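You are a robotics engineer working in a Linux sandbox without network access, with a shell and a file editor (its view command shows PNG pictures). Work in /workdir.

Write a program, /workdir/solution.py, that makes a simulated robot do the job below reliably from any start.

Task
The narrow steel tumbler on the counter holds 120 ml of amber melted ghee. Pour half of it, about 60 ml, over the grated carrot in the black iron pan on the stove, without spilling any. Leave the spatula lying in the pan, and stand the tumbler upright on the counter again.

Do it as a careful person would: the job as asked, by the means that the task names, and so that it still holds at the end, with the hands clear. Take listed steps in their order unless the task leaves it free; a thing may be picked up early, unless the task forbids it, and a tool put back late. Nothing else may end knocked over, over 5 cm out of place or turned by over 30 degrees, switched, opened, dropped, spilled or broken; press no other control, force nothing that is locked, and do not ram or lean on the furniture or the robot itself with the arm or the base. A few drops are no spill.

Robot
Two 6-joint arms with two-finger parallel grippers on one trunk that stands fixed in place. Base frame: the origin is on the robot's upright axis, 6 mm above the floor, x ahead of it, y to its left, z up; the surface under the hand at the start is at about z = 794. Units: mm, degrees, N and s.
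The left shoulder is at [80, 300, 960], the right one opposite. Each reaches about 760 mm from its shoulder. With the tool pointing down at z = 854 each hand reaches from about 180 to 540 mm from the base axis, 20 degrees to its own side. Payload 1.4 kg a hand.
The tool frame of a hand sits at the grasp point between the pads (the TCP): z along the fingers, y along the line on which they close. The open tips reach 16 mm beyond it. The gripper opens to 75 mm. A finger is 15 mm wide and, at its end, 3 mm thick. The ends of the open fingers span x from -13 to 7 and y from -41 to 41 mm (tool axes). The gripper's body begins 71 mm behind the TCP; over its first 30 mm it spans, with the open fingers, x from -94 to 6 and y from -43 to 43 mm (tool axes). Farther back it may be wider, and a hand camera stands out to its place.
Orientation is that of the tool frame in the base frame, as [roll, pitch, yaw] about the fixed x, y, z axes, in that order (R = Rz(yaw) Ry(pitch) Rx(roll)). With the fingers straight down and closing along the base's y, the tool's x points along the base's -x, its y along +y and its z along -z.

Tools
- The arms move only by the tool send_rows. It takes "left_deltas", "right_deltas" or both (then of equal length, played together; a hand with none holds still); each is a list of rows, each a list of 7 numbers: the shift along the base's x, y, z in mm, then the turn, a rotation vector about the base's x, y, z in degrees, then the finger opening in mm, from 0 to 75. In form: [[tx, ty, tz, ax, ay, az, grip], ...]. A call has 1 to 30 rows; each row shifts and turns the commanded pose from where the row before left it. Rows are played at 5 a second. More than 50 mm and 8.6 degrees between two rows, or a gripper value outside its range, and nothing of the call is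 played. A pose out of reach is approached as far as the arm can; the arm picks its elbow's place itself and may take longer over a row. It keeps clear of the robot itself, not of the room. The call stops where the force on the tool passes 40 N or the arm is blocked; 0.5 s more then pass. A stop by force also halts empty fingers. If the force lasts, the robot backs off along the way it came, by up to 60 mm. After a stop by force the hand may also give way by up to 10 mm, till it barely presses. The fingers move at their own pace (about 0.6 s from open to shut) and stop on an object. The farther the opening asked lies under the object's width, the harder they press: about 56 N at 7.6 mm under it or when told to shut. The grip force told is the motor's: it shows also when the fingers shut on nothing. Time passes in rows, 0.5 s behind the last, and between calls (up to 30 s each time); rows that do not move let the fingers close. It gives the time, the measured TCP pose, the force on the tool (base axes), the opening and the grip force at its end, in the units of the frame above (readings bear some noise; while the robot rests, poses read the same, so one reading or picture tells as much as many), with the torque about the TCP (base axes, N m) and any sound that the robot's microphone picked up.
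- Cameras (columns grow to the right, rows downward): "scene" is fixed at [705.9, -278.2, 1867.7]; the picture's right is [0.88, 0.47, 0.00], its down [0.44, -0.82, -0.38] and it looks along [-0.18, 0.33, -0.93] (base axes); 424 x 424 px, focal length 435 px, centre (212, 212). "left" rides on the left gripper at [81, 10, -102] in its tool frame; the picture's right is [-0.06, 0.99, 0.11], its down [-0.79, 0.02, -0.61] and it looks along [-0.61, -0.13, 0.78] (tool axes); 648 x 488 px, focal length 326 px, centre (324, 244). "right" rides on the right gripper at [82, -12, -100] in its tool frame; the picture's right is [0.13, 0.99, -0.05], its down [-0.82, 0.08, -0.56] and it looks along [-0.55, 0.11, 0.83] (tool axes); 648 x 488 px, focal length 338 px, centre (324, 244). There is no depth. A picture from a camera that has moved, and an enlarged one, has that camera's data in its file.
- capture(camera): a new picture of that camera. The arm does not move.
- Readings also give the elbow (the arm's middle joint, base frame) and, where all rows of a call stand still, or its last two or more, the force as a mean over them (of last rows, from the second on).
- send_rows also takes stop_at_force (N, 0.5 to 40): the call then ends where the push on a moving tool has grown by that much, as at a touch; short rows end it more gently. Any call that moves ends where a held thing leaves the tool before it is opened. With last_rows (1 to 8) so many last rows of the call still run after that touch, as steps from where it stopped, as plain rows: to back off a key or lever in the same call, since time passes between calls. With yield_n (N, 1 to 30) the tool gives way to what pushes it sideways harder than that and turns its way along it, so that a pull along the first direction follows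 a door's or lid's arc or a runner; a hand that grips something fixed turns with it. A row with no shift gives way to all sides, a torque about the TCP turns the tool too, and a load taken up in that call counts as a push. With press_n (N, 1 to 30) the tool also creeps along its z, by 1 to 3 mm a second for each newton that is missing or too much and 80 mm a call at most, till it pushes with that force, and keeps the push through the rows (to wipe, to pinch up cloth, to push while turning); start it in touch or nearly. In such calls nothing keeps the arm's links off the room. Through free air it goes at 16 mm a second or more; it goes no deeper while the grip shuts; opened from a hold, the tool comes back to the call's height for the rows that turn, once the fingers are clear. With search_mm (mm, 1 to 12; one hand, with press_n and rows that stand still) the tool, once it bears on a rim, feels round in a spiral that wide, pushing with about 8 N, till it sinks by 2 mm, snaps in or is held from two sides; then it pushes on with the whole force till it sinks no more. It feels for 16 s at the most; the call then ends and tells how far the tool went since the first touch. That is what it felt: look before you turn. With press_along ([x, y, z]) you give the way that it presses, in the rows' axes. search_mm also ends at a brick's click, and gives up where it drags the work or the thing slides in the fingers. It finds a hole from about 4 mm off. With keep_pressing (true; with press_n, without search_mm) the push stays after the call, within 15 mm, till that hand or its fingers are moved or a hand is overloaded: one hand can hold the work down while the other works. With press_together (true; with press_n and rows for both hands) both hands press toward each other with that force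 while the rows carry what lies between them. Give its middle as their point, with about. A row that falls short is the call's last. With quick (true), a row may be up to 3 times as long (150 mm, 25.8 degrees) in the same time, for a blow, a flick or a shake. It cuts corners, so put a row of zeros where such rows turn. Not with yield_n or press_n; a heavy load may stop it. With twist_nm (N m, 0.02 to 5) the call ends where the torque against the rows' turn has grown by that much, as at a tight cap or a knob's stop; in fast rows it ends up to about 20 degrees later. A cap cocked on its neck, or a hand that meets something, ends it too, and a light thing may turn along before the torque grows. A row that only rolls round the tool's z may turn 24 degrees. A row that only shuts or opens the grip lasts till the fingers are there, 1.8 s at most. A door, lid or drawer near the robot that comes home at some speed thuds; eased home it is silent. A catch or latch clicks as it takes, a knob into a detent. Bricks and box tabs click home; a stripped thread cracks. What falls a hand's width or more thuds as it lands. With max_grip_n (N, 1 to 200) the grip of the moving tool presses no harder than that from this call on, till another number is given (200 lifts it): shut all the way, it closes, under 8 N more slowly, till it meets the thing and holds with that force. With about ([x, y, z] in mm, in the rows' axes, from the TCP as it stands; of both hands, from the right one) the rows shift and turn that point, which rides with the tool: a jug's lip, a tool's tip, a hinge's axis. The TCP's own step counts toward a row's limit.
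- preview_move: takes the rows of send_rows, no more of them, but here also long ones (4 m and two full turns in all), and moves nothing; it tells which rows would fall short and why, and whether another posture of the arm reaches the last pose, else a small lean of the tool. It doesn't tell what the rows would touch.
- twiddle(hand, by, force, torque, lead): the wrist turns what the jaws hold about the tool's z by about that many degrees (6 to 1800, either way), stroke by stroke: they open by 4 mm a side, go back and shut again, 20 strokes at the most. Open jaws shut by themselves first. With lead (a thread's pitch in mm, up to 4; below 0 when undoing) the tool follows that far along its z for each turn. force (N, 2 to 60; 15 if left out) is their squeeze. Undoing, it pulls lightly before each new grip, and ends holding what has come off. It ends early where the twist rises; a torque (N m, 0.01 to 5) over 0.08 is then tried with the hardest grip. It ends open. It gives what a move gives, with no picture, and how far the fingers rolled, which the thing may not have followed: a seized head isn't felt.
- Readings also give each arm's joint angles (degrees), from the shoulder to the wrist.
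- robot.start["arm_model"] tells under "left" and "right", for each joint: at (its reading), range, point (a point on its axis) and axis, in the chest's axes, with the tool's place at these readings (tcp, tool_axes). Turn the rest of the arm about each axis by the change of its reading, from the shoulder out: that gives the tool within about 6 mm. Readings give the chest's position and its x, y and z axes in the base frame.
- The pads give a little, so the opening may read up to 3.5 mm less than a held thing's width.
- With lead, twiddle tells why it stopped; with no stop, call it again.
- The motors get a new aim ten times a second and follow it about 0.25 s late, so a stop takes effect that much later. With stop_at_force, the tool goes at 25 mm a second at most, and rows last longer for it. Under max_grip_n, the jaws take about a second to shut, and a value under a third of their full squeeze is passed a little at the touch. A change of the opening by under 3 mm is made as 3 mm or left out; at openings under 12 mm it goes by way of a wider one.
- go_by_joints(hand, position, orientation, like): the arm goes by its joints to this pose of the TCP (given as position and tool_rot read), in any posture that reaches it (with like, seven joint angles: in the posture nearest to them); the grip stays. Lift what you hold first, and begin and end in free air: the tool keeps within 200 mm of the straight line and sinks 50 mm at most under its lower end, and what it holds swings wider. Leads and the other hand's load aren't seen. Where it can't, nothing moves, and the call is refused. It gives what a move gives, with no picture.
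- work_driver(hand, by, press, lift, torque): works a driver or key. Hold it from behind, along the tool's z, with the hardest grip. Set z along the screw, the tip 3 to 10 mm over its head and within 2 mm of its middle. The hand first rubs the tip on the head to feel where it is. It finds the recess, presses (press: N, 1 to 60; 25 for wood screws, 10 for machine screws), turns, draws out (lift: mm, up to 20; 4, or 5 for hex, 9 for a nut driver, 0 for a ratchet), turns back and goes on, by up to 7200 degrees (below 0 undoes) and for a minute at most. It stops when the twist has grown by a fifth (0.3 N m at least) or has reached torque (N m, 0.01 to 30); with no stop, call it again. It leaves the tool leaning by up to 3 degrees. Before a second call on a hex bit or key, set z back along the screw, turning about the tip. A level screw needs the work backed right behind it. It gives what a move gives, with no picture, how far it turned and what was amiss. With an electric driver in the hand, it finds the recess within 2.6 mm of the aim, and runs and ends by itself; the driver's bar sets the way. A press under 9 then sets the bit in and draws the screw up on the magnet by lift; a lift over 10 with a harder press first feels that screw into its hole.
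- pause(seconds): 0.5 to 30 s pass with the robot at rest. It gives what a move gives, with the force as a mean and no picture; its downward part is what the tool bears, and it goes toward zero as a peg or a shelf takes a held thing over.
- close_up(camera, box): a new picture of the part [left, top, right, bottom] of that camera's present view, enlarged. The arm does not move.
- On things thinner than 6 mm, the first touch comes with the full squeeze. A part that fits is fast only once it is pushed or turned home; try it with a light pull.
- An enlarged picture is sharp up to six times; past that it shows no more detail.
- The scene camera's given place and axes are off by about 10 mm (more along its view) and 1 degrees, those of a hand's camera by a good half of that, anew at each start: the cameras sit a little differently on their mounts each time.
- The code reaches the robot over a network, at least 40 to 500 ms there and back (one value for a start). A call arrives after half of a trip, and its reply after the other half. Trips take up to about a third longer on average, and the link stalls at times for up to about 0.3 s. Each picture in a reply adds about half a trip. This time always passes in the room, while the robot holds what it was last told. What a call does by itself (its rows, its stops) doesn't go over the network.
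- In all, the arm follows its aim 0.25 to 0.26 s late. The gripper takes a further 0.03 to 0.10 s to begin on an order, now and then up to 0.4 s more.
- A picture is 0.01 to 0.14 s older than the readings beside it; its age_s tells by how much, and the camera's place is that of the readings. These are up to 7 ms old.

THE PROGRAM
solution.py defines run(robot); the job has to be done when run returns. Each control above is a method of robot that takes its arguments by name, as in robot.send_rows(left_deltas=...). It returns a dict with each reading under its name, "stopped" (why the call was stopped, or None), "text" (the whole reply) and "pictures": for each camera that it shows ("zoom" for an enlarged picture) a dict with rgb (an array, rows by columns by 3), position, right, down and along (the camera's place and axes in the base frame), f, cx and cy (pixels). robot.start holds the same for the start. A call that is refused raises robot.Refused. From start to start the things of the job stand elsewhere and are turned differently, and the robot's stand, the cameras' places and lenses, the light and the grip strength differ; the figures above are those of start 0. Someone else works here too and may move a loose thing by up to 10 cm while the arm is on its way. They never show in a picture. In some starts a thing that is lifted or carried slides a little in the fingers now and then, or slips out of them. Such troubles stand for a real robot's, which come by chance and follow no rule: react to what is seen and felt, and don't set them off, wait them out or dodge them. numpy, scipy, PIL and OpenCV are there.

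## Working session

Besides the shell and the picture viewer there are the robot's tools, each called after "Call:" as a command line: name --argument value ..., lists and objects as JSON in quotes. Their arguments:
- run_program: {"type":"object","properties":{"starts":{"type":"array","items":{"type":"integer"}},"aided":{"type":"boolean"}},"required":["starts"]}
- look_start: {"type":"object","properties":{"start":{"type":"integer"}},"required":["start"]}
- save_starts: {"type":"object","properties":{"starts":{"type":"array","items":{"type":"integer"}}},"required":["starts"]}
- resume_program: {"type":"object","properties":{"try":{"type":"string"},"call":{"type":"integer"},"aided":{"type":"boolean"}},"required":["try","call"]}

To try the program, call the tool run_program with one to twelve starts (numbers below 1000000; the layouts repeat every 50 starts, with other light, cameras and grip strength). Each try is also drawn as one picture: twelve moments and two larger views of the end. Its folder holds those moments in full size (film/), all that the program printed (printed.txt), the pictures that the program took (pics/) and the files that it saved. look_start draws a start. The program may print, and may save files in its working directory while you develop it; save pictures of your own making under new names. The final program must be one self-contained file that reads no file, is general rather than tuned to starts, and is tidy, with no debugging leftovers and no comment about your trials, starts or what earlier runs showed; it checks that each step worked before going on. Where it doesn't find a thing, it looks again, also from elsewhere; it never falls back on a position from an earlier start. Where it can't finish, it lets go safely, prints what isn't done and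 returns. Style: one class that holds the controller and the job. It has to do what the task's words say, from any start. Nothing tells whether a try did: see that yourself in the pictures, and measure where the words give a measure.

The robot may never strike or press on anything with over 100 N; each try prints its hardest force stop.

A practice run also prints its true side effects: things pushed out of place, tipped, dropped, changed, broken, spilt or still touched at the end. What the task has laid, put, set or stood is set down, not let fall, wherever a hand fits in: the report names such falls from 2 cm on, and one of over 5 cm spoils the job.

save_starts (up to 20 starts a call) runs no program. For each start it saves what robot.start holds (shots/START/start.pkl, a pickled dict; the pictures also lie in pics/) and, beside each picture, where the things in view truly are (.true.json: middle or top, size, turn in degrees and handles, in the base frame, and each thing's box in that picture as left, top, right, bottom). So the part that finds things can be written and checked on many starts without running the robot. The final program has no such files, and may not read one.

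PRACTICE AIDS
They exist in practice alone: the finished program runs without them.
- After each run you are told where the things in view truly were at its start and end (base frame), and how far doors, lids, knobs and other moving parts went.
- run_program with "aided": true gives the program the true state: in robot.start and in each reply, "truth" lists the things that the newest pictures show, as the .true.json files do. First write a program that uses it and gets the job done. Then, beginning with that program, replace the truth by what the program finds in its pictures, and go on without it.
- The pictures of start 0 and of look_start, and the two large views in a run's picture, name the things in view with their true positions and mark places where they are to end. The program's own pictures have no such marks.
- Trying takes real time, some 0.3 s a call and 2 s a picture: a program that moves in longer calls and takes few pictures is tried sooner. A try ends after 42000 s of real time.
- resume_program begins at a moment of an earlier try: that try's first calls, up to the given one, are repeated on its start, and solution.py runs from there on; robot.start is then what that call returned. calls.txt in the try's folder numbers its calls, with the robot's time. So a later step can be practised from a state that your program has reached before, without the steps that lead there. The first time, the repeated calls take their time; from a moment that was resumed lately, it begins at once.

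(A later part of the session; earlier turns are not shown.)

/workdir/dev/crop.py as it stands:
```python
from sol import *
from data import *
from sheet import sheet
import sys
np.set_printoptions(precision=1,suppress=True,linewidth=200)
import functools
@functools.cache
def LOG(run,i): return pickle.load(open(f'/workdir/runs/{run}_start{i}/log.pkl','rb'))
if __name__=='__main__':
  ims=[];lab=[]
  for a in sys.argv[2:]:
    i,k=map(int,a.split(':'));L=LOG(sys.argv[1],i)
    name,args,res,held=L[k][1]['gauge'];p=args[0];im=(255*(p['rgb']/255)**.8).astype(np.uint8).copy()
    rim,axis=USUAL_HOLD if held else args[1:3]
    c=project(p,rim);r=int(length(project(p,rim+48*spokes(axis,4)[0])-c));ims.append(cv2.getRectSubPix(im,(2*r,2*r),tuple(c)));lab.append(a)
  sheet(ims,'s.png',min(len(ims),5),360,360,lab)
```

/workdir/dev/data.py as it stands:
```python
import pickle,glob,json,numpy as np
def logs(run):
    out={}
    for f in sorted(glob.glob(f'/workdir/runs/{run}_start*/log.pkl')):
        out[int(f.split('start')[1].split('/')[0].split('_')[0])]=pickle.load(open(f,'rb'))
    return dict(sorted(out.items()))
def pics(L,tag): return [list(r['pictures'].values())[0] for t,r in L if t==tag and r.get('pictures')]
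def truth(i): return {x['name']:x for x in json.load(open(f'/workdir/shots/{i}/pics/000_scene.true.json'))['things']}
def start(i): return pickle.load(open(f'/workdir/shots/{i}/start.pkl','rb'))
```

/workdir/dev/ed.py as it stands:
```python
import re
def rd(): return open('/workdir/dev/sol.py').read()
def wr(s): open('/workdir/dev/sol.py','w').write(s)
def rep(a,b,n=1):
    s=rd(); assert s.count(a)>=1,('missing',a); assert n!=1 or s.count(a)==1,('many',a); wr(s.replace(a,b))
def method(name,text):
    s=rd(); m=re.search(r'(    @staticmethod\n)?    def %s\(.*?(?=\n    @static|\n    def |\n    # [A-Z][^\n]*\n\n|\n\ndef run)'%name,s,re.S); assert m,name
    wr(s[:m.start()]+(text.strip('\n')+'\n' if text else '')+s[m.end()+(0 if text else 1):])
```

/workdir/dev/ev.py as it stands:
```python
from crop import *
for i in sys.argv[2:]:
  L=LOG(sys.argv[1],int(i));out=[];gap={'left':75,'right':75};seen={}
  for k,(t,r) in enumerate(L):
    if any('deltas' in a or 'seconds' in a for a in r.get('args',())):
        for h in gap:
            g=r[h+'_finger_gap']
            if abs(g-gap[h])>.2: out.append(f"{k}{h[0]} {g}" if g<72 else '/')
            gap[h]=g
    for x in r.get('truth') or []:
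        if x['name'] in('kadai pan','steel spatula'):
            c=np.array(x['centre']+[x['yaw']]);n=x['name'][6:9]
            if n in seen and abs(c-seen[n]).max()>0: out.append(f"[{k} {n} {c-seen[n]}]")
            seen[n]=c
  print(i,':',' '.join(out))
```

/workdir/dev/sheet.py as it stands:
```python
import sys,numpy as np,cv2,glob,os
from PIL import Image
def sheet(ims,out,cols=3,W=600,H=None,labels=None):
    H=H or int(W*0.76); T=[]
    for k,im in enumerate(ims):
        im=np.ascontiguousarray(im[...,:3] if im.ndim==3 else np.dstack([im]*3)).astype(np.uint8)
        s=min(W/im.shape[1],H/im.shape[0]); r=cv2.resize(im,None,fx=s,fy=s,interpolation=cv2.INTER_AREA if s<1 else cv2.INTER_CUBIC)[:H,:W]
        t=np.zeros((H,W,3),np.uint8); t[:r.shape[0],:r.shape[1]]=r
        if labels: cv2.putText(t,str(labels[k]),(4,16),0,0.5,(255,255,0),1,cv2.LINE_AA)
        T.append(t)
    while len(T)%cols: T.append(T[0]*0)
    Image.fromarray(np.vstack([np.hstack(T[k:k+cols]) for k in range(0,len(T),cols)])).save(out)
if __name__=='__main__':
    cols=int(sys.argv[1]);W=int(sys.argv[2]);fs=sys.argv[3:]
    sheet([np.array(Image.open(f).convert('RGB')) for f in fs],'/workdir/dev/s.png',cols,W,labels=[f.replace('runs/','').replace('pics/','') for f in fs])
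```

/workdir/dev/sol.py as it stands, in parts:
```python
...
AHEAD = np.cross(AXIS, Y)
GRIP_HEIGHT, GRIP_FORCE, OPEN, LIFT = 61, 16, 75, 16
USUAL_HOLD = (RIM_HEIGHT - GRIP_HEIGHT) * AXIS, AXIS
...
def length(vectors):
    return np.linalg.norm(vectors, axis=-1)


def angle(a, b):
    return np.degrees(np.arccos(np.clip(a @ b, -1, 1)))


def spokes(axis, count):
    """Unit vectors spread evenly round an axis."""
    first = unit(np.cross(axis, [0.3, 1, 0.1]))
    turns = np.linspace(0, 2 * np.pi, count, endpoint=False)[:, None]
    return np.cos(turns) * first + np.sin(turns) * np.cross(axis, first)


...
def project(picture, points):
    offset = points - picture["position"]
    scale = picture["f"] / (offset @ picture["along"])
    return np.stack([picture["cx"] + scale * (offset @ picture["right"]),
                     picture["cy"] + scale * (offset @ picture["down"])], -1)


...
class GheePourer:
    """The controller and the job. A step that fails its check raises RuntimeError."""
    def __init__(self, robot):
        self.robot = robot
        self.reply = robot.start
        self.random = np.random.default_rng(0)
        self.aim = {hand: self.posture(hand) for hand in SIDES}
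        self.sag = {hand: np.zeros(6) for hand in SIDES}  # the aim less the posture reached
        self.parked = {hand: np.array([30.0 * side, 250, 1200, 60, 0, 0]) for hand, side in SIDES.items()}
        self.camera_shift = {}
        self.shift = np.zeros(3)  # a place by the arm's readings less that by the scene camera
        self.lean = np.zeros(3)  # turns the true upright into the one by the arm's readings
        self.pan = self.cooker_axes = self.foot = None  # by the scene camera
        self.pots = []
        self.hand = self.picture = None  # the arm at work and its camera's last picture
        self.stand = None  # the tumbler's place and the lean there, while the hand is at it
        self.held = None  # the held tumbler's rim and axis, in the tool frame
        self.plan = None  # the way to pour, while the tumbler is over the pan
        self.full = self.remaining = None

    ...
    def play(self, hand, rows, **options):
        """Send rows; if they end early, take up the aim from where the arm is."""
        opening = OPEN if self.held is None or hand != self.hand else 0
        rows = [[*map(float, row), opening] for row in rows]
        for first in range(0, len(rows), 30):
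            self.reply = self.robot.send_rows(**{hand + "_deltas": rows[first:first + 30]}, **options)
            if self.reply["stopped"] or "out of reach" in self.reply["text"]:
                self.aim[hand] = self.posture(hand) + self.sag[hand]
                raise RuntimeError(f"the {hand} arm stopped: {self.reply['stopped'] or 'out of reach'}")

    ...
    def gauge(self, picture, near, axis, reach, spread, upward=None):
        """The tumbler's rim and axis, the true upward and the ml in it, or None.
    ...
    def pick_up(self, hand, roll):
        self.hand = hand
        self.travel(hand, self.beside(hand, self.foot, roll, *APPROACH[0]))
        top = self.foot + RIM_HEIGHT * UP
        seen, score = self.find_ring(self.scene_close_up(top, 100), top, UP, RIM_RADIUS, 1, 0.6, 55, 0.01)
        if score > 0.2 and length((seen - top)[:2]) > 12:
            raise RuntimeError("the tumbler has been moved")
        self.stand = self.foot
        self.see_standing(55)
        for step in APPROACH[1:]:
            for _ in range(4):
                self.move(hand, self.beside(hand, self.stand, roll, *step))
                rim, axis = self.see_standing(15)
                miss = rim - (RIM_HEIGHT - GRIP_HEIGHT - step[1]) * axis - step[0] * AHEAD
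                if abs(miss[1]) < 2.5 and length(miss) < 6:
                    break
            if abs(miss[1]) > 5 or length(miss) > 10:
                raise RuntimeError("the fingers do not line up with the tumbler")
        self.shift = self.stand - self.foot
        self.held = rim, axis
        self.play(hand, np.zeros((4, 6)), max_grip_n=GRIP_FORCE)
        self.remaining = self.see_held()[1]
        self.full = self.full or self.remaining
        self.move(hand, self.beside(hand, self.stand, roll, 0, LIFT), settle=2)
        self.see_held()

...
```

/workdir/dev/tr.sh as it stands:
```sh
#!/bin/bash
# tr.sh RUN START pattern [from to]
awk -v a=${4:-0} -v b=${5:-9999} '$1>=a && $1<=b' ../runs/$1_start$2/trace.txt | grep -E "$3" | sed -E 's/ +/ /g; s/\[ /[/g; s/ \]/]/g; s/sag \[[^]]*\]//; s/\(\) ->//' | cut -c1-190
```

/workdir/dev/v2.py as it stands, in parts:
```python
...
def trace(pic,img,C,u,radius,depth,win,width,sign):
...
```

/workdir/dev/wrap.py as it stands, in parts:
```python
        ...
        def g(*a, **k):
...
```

```bash
cd /workdir/dev; python ev.py 010 3 12 35 1; cat > sm.py <<'E'
# compact summary of the pours
import sys,re
for i in sys.argv[2:]:
    o=[];rooms=[]
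    for l in open(f'/workdir/runs/{sys.argv[1]}_start{i}/trace.txt'):
        l=re.sub(r'\s+',' ',l).replace('[ ','[').replace(' ]',']');k=l.split()[0]
        n=lambda s:','.join('%.0f'%float(x) for x in s.split())
        m=re.search(r'gauge\(\) -> \(\[(.*?)\] u\[(.*?)\] (\S+)\) tilt (\S+) true (\S+)(?: land \[(.*?)\])?',l)
        if m: g=m
        elif 'gauge()' in l: o.append(f'{k}:NONE')
        if 'see_held' in l and 'raised' not in l:
            o.append(f"{float(g[3]):.0f}@{float(g[4]):.0f}/{g[5]}" if float(g[4])>15 else f"H{k}<{n(g[1])}|{n(g[2])[:-3]}>{float(g[3]):.0f}")
            if g[6]: land=n(g[6])
        if 'let_run' in l: o.append(f'land {land} <{n(g[1])}>')
        m=re.search(r'see_pan.*shift \[(.*?)\].*score (\d+)',l)
        if m: o.append(f'P[{n(m[1])}]{m[2]}')
        m=re.search(r'best_pour\((\S+ \S+)\) -> \((\S+)',l)
        if m and o and o[-1][0]=='P': o.append(f'm{float(m[2]):.0f}')
        m=re.search(r'pick_up\((.*?)\)',l)
        if m: o.append(f'({m[1]} sh {sh})')
        m=re.search(r'see_held.*shift \[(.*?)\]',l)
        if m: sh=n(m[1])
        elif 'survey' in l: sh=''
        m=re.search(r'room (-?\d+)',l)
        if m: rooms.append((int(m[1]),int(k)))
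        if 'raised' in l: o.append(k+':!'+l.split()[2].split('(')[0])
    print(i,':',' '.join(o),'rooms',sorted(rooms)[:3],'\n')
E
python sm.py 010 3 12 35 1
```

```text
3 : 21r 63.3 / 63l 62.9 69l 62.2 71l 61.8 74l 61.4 102l 61.0 103l 59.9 [110 spa [1. 0. 0. 0.]] / [115 spa [0. 1. 0. 0.]]
12 : 21l 63.2 28l 62.7 42l 62.2 44l 61.5 57l 60.9 58l 60.4 / [72 spa [0. 1. 0. 0.]]
35 : / / 21r 62.4 27r 63.6 [42 pan [0. 1. 0. 0.]] 51r 62.8 52r 62.0 [55 pan [1. 0. 0. 0.]] 56r 58.8 [65 spa [0. 1. 0. 0.]] / [72 spa [ 0.  0.  0. -1.]]
1 : 23r 61.7 30r 60.7 / 69r 61.9 77r 60.7 80r 60.1 [104 spa [ 0.  0.  0. -1.]] [107 spa [ 0.  0. -1.  0.]] [114 spa [0. 1. 0. 0.]] / [121 spa [ 0.  0.  0. -1.]]
3 : H22<-0,0,36|0,0>119 H26<0,0,36|0,0>119 (right 111 sh -17,-18,-2) H30<0,0,35|0,0>119 H64<0,0,34|1,-1>116 H68<-0,1,34|1,-1>116 (left -115 sh -19,-38,17) 117@30/27 P[-7,-16,16]40 m80 118@37/32 P[-14,-11,24]24 m76 120@36/39 P[-7,-16,16]18 m87 120@50/53 115@54/58 96@60/62 77@64/65 68@65/67 57@67/69 50@68/69 land -54,23 <-4,0,38> H104<-2,0,47|-4,0>51 rooms [(25, 87), (25, 89), (27, 13)] 

12 : H22<-0,1,35|1,0>118 H26<0,1,35|1,0>118 (left 115 sh -11,-3,14) 119@26/23 P[3,-27,22]32 m60 115@32/32 P[-22,-21,37]22 m83 116@40/42 P[-22,-21,37]15 m84 113@49/50 113@52/54 108@42/57 80@61/64 64@61/66 54@64/68 land -49,27 <-0,2,39> H59<2,1,43|-3,1>61 rooms [(19, 13), (21, 25), (25, 15)] 

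35 : H22<-1,-0,37|0,0>119 H26<-0,-0,37|0,0>120 (right -67 sh -14,-30,12) 119@24/25 P[-6,-34,-6]26 m84 121@32/36 P[-3,-48,-3]20 m88 120@43/46 P[-5,-46,-2]14 m87 120@48/51 116@52/55 103@57/59 79@62/64 64@64/67 55@67/69 land -42,30 <1,-1,24> H58<8,-0,53|2,1>59 rooms [(26, 51), (26, 70), (27, 43)] 

1 : H24<-1,0,36|0,-1>120 H28<-1,-0,36|0,-1>120 (right -115 sh -6,2,-2) 121@26/25 P[13,-1,-2]45 m-71 33:!aim_over_carrot H37<-1,0,42|-0,-1>119 H70<-1,0,35|1,-0>120 H74<-0,0,35|1,-0>120 (right -115 sh -6,2,-2) 119@22/23 P[4,-8,-26]36 m49 120@32/36 P[7,-9,-29]25 m54 119@43/45 P[-0,-7,-23]19 m54 118@47/50 118@52/54 114@54/56 94@60/61 73@64/65 62@66/67 55@67/68 land -58,12 <-2,-1,47> H109<-1,-1,46|-1,-1>59 rooms [(18, 92), (30, 77), (31, 88)] 
```

```bash
cd /workdir/dev; python - <<'E'
from ed import *
rep('opening = OPEN if self.held is None or hand != self.hand else 0','opening = OPEN if self.held is None else self.squeeze')
rep('''        self.held = rim, axis
        self.play(hand, np.zeros((4, 6)), max_grip_n=GRIP_FORCE)
''','''        self.held, self.squeeze = (rim, axis), 0
        self.play(hand, np.zeros((4, 6)), max_grip_n=GRIP_FORCE)
        # Fingers told to shut would drive the tapered tumbler up; at a set width they cradle it.
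        self.squeeze = max(self.reply[hand + "_finger_gap"] - 3, 0)
        self.play(hand, np.zeros((2, 6)))
''')
rep('61, 16, 75, 16','61, 30, 75, 16')
rep('''        self.plan = None  # the way''','''        self.squeeze = 0  # the opening that holds it
        self.plan = None  # the way''')
s=open('ev.py').read()
s=s.replace('''f"{k}{h[0]} {g}" if''','''f"{k}{h[0]} {g}/{r[h+'_grip_force']:.0f}" if''').replace("abs(c-seen[n]).max()>0","abs(c-seen[n]).max()>1")
open('ev.py','w').write(s)
E
cat sol.py wrap.py > ../solution.py; ./tr.sh 010 12 "gauge|move" 44 54;  ./tr.sh 010 1 "survey|best_pour|see_pan" 0 34; python crop.py 010 12:48 12:50 12:52 3:73 3:76
```

```text
44 t66 move(left [-28. 499.3 1223.4 29.3 -7.2 115.] 6) -> err [2.6 -0.5 -16.2]  room 30
45 t66 gauge ([-0.6 3.2 38.6] u[-3.5 5.7 56.9] 108.46) tilt 42.3 true 57 land [-47.5 25.8]
46 t70 move(left [-25. 493.3 1222.6 28. -20. 113.8] 6) -> err [1.5 -0.5 1.6]  room 52
47 t70 gauge ([-0.2 2.4 38.8] u[-2.8 3.4 57.1] 79.98) tilt 61.1 true 64 land [-48.2 26.2]
48 t72 move(left [-25. 492.4 1223.5 26.8 -20. 112.1] 6) -> err [1.3 -0.6 2.8]  room 55
49 t72 gauge ([-0.5 2.1 38.8] u[-2.6 3.4 57.1] 63.95) tilt 61.3 true 66 land [-48. 26.3]
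50 t73 move(left [-24.9 492.3 1222.8 24.9 -20. 109.2] 6) -> err [-0.1 -0. 1.]  room 54
51 t73 gauge ([-0.5 2.4 39.1] u[-2.4 3.4 57.1] 53.94) tilt 64.2 true 68 land [-49.2 27.]
52 t76 move(left [-28. 492.4 1232.2 30.9 -7.8 115.] 12) -> err [-1.6 5.1 15.9]  room 63
53 t78 move(left [-30.5 482.3 1234.9 34.5 3.2 115.] 12) -> err [2.6 -1.8 -3.4]  room 41
7 t8 survey pan [770. -41.6 1012.4] foot [463.1 -52. 796.] pots ()
7 t8 best_pour(left -1) -> (0.86 (-1 85 -20 [692.6 3.2 1082.4])) 
7 t8 best_pour(left 1) -> (13.01 (1 92 -20 [701.4 -17.3 1092.4])) 
7 t8 best_pour(right -1) -> (51.85 (-1 92 -20 [691.4 -16.7 1102.4])) 
7 t8 best_pour(right 1) -> (49.90 (1 85 -20 [710.1 -37.9 1092.4])) 
28 t40 best_pour(right -1) -> (24.16 (-1 92 -5 [702. -7.4 1102.4])) 
33 t51 see_pan stand [457. -49.5 794.] shift [13.4 -1.1 -2.4] lean [4.5 2.2 3.2] gap 60.7 score 45
33 t51 best_pour(right -1) -> (-71.07 (-1 92 -20 [701.4 -17.3 1082.4])) Traceback (most recent call last):
  File "/workdir/dev/crop.py", line 13, in <module>
    name,args,res,held=L[k][1]['gauge'];p=args[0];im=(255*(p['rgb']/255)**.8).astype(np.uint8).copy()
                       ~~~~~~~^^^^^^^^^
KeyError: 'gauge'
```

Call:
run_program --starts '[3,35]' --aided true

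```text
start 3: the program ran to its end; ended at 192 s after 123 calls; force stops 0; side effects: none; picture: runs/011_start3/film.png
truly, at the start (base frame, mm): steel tumbler middle [322.0, -116.0, 858.0], turned -11.0 degrees; kadai pan middle [754.0, 151.0, 1005.0], turned -93.0 degrees; teaspoon middle [371.0, -270.0, 816.0], turned 8.0 degrees; steel sugar bowl middle [489.0, -386.0, 827.0], turned -142.0 degrees; steel cashew bowl middle [414.0, -484.0, 827.0], turned -93.0 degrees; steel milk pot middle [560.0, -199.0, 860.0], turned -51.0 degrees; right burner knob middle [557.0, 147.0, 864.0], turned to 0.0 degrees (shut 0.0, open 180.0); cardamom canister lid middle [578.0, -497.0, 858.0], turned -93.0 degrees; cardamom canister middle [578.0, -497.0, 836.0], turned -93.0 degrees; steel raisin bowl middle [389.0, -578.0, 827.0], turned -93.0 degrees; ghee canister lid middle [670.0, -394.0, 878.0], turned -113.0 degrees; ghee canister middle [670.0, -394.0, 846.0], turned -113.0 degrees; left burner knob middle [579.0, 572.0, 864.0], turned to 0.0 degrees (shut 0.0, open 180.0); steel spatula middle [594.0, 87.0, 1029.0], turned 8.0 degrees; gas stove middle [750.0, 359.0, 856.0], turned -93.0 degrees; steel serving bowl middle [536.0, -645.0, 841.0], turned -93.0 degrees
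truly, at the end (base frame, mm): steel tumbler middle [333.0, -40.0, 858.0], turned -3.0 degrees; kadai pan middle [754.0, 151.0, 1005.0], turned -93.0 degrees; steel cashew bowl middle [414.0, -484.0, 827.0], turned -93.0 degrees; steel raisin bowl middle [389.0, -578.0, 827.0], turned -93.0 degrees; steel sugar bowl middle [489.0, -386.0, 827.0], turned -142.0 degrees; teaspoon middle [371.0, -270.0, 816.0], turned 8.0 degrees; cardamom canister lid middle [578.0, -497.0, 858.0], turned -93.0 degrees; left burner knob middle [579.0, 572.0, 864.0], turned to 0.0 degrees (shut 0.0, open 180.0); cardamom canister middle [578.0, -497.0, 836.0], turned -93.0 degrees; steel serving bowl middle [536.0, -645.0, 841.0], turned -93.0 degrees; ghee canister lid middle [670.0, -394.0, 878.0], turned -113.0 degrees; steel milk pot middle [560.0, -199.0, 860.0], turned -51.0 degrees; right burner knob middle [557.0, 147.0, 864.0], turned to 0.0 degrees (shut 0.0, open 180.0); ghee canister middle [670.0, -394.0, 846.0], turned -113.0 degrees
truly, parts that move: right burner knob turns from 0 (shut) to 180 (open) degrees: 0 at the start, 0 to 0 on the way, 0 at the end; left burner knob turns from 0 (shut) to 180 (open) degrees: 0 at the start, 0 to 0 on the way, 0 at the end
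Done: about 63 of 119 ml are poured, and the tumbler stands.

start 35: the program ran to its end; ended at 131 s after 78 calls; force stops 0; side effects: none; picture: runs/011_start35/film.png
truly, at the start (base frame, mm): steel tumbler middle [353.0, -361.0, 856.0], turned 19.0 degrees; kadai pan middle [758.0, -49.0, 1003.0], turned -96.0 degrees; teaspoon middle [486.0, -423.0, 814.0], turned -67.0 degrees; steel milk pot middle [635.0, -382.0, 858.0], turned -107.0 degrees; right burner knob middle [562.0, -42.0, 862.0], turned to 0.0 degrees (shut 0.0, open 180.0); steel sugar bowl middle [543.0, -575.0, 825.0], turned -87.0 degrees; steel spatula middle [596.0, -104.0, 1027.0], turned 5.0 degrees; ghee canister lid middle [658.0, -574.0, 877.0], turned -146.0 degrees; ghee canister middle [658.0, -574.0, 844.0], turned -146.0 degrees; steel cashew bowl middle [488.0, -679.0, 825.0], turned -60.0 degrees; gas stove middle [765.0, 160.0, 855.0], turned -96.0 degrees; drip ring middle [799.0, 362.0, 900.0], turned -96.0 degrees; pan support middle [799.0, 362.0, 913.0], turned -96.0 degrees; dish cloth middle [457.0, 709.0, 807.0], its own corners [[318.0, 882.0, 808.0], [285.0, 581.0, 808.0], [587.0, 543.0, 808.0], [619.0, 843.0, 809.0]], 100% lying open; pan support middle [757.0, -62.0, 915.0], turned -96.0 degrees; cardamom canister lid middle [614.0, -693.0, 857.0], turned -96.0 degrees
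truly, at the end (base frame, mm): steel tumbler middle [391.0, -228.0, 856.0], turned 33.0 degrees; kadai pan middle [759.0, -48.0, 1003.0], turned -96.0 degrees; teaspoon middle [486.0, -423.0, 814.0], turned -67.0 degrees; steel sugar bowl middle [543.0, -575.0, 825.0], turned -87.0 degrees; steel cashew bowl middle [488.0, -679.0, 825.0], turned -60.0 degrees; steel milk pot middle [635.0, -382.0, 858.0], turned -107.0 degrees; dish cloth middle [457.0, 709.0, 807.0], its own corners [[318.0, 882.0, 808.0], [285.0, 581.0, 808.0], [587.0, 543.0, 808.0], [619.0, 843.0, 809.0]], 100% lying open; ghee canister lid middle [658.0, -574.0, 877.0], turned -146.0 degrees; steel raisin bowl middle [421.0, -764.0, 825.0], turned -96.0 degrees; ghee canister middle [658.0, -574.0, 844.0], turned -146.0 degrees; cardamom canister lid middle [614.0, -693.0, 857.0], turned -96.0 degrees; cardamom canister middle [614.0, -693.0, 834.0], turned -96.0 degrees
truly, parts that move: right burner knob turns from 0 (shut) to 180 (open) degrees: 0 at the start, 0 to 0 on the way, 0 at the end; left burner knob turns from 0 (shut) to 180 (open) degrees: 0 at the start, 0 to 0 on the way, 0 at the end
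Done: about 63 of 119 ml are poured, and the tumbler stands.
```

```bash
cd /workdir/dev; python ev.py 011 3 35; python sm.py 011 3 35; cat > dg.py <<'E'
# replay the gauge on logged pictures and draw it:  dg.py run:start:call ...
from crop import *
class G(GheePourer):
    def __init__(s): s.d={}
    def ghee_edge(s,*a): s.d[1]=r=GheePourer.ghee_edge(*a); return r
    def trace_ring(s,*a): s.d[0]=r=GheePourer.trace_ring(*a); return r
    def floor_seam(s,*a): s.d[2]=r=super().floor_seam(*a); return r
if __name__=='__main__':
  ims=[];lab=[]
  for a in sys.argv[1:]:
    run,i,k=a.split(':');e=LOG(run,int(i))[int(k)][1];name,args,res,held=e['gauge'];s=G();r=s.gauge(*args);p=args[0]
    rim,axis=r[:2] if r else args[1:3]
    c=project(p,rim);R=int(length(project(p,rim+42*spokes(axis,8))-c).max());k=310/(2*R)
    im=cv2.warpAffine((255*(p['rgb']/255)**.6).astype(np.uint8),np.array([[k,0,155-k*c[0]],[0,k,155-k*c[1]]]),(310,310))
    for j,P in s.d.items():
        for u,v in (P-c)*k+155: cv2.circle(im,(int(u+.5),int(v+.5)),j!=1,((255,0,0),(0,255,255),(0,0,255))[j],-1) if 0 else cv2.circle(im,(int(u+.5),int(v+.5)),int(j!=1),((255,0,0),(0,255,255),(0,0,255))[j],-1)
    ims.append(im);lab.append(a+(f' {angle(r[1],r[2]):.0f} {r[3]:.0f}' if r else ' none'))
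  sheet(ims,'s.png',min(6,len(ims)),310,310,lab)
E
python dg.py 010:12:43 010:12:45 010:12:47 010:12:49 010:12:51
```

```text
3 : 21r 63.3/29 34r 62.5/24 40r 62.2/23 / 64l 61.8/29 71l 61.0/25 80l 60.3/16 102l 59.9/14 /
35 : / / 21r 62.4/29 24r 63.2/29 28r 62.4/25 29r 61.6/26 33r 60.8/17 56r 60.0/15 /
3 : H23<1,1,36|1,1>119 H27<1,0,36|1,1>119 (right 111 sh -17,-18,-1) H31<1,1,35|1,1>119 H66<0,-0,36|1,-1>117 H70<0,-0,36|1,-1>117 (left -115 sh -19,-38,15) 118@33/29 P[-14,-6,21]39 m79 118@36/31 P[-16,-4,23]21 m81 120@34/38 P[-17,-4,24]14 m85 119@50/53 112@55/58 92@60/62 75@64/65 64@66/67 58@66/68 54@67/69 land -54,24 <1,1,45> H105<0,-0,46|-1,-0>56 rooms [(27, 13), (27, 58), (27, 86)] 

35 : H23<-0,-1,35|1,-0>119 H27<-0,-1,30|1,-1>119 (right -67 sh -14,-31,12) 124@27/26 P[-5,-27,9]31 m56 120@30/33 P[-8,-45,-6]16 m79 119@43/45 P[-1,-46,-6]11 m75 118@49/51 116@52/55 100@59/60 84@62/63 65@66/67 58@66/68 52@67/69 land -59,2 <-3,-1,44> H60<1,-0,48|-6,1>57 rooms [(27, 45), (28, 41), (28, 43)] 
```

View /workdir/dev/s.png

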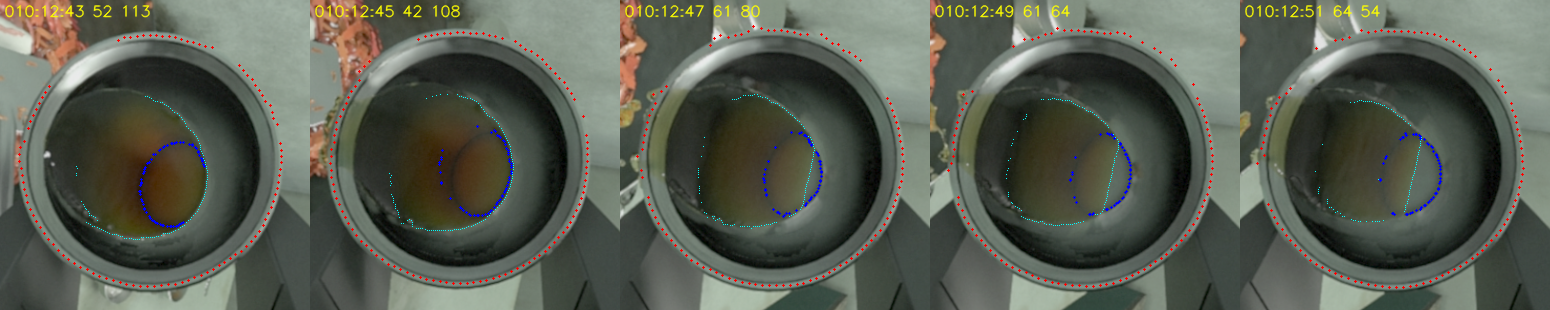

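```bash
cd /workdir/dev; ./tr.sh 011 3 "gauge" 71 86 | cut -c1-100; python dg.py 011:3:75 011:3:78 011:3:82 011:35:32 010:12:31 2>&1 | tail -1
```

```text
75 t110 gauge ([0.5 0.1 37.7] u[0.5 0.4 57.3] 118.30) tilt 33.0 true 29
79 t117 gauge ([0.2 0.2 37.8] u[0.4 0.7 57.3] 118.16) tilt 36.1 true 31 land [-191.2 17.7]
83 t124 gauge ([-0.2 -0.4 43.8] u[-1.2 -0.9 57.3] 119.85) tilt 34.4 true 38 land [-127.4 22.9]
85 t130 gauge ([-0.2 -0.8 44.] u[-1.4 -0.8 57.3] 119.06) tilt 49.9 true 53 land [-65.1 24.5]
KeyError: 'gauge'
```

View /workdir/dev/s.png

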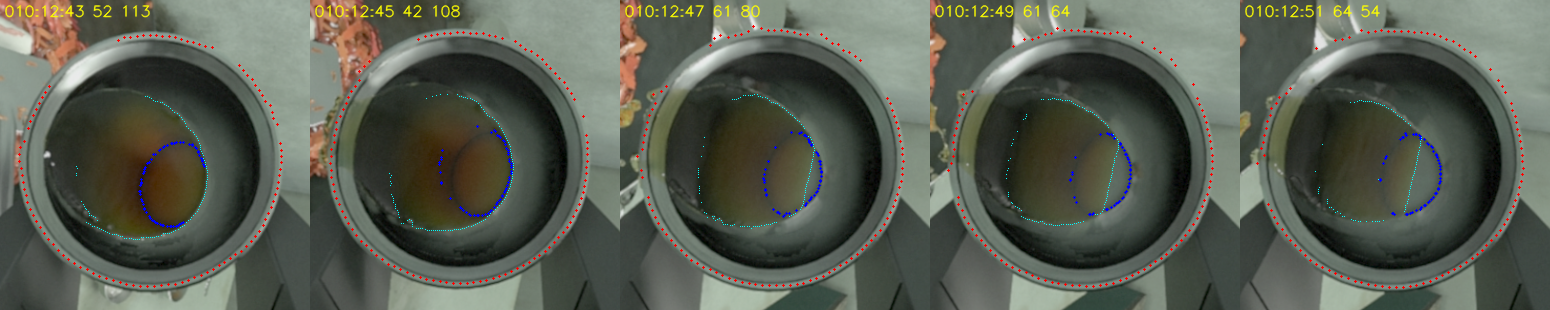

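```bash
cd /workdir/dev; python dg.py 011:3:75 011:3:79 011:3:83 011:3:85 2>&1 | tail -1
```

```text
(no output)
```

View /workdir/dev/s.png

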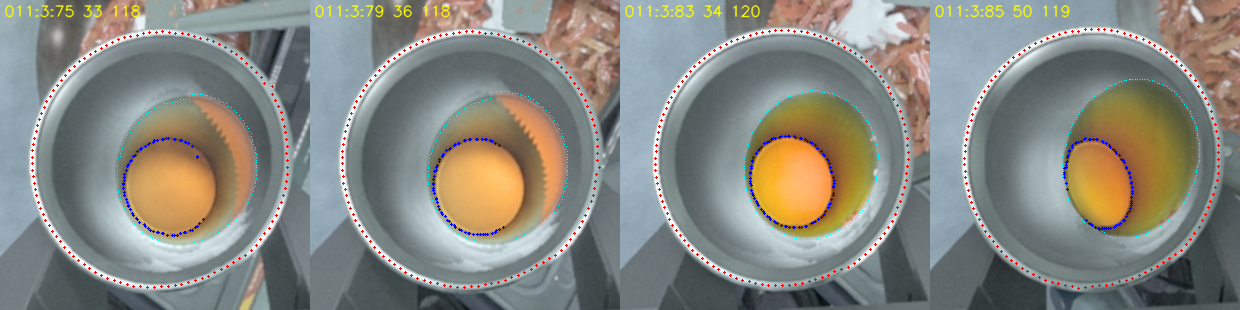

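```bash
cd /workdir/dev; sed -n 1,16p t10.py | cut -c1-260; python - <<'E'
from data import *
o=[]
for i in range(40):
    p=truth(i)['kadai pan'];x,y,z=p['centre'];y-=15
    o.append((round(min(np.hypot(x-60,y-300),np.hypot(x-60,y+300))),i,int(x),int(y),int(p['yaw']+90)))
print(sorted(o))
E
```

```text
import sys,time
from data import *
from sol import *
np.set_printoptions(precision=0,suppress=True,linewidth=200)
def make(i):
    class R: start=start(i)
    g=truth(i);z0=g['steel tumbler']['foot_top_z'][0];s=GheePourer(R);Ry=Rotation.from_euler('z',g['kadai pan']['yaw']+90,degrees=True).as_matrix()
    s.pan=np.array(g['kadai pan']['centre'])+Ry@[0,-13,0];s.pan[2]=z0+209;s.cooker_axes=Ry;s.foot=np.r_[g['steel tumbler']['centre'][:2],z0];s.remaining=120
    s.pots=[(np.r_[t['centre'][:2],z0+(105 if 'pot' in n else 82)],t['size'][0]/2+5) for n,t in g.items() if('pot' in n or 'bowl' in n or 'lid' in n) and length(t['centre']-s.foot)<400]
    return s
if __name__=='__main__':
  for i in range(40):
    s=make(i);t=time.time();o=[]
    for h in SIDES:
        for sd in(-1,1):
            r,roll=s.best_grasp(h,sd,s.foot);m,p=s.best_pour(h,sd)
[(683, 26, 732, 177, 3), (688, 15, 724, 120, 2), (696, 8, 737, 137, 0), (698, 12, 715, 59, 0), (704, 25, 724, 67, 0), (706, 7, 750, 151, 5), (707, 34, 740, 106, 3), (710, 10, 728, 59, -1), (713, 3, 754, 136, -3), (713, 4, 732, 62, 2), (713, 33, 762, 175, 6), (719, 22, 768, 177, 7), (721, 16, 746, 79, 1), (721, 23, 781, 285, 6), (722, 5, 762, -469, -5), (723, 38, 766, 144, 3), (725, 9, 739, 47, 0), (725, 27, 764, 128, 3), (726, 0, 762, 114, 2), (726, 20, 756, 95, 4), (727, 6, 748, 65, 3), (729, 39, 765, 113, 6), (734, 29, 782, -166, -6), (737, 30, 762, 77, 0), (737, 35, 758, -64, -6), (738, 2, 754, 49, -1), (740, 17, 758, 53, -1), (740,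 19, 753, -40, -5), (741, 28, 760, 58, 2), (743, 14, 801, 252, -3), (744, 37, 754, 32, -3), (745, 13, 748, 14, -2), (745, 36, 764, -56, -4), (747, 18, 762, 45, 0), (748, 1, 761, -38, -4), (748, 11, 756, 25, -2), (749, 32, 806, 230, -3), (755, 31, 761, 20, -1), (756, 24, 802, 156, -5), (757, 21, 775, 51, -4)]
```

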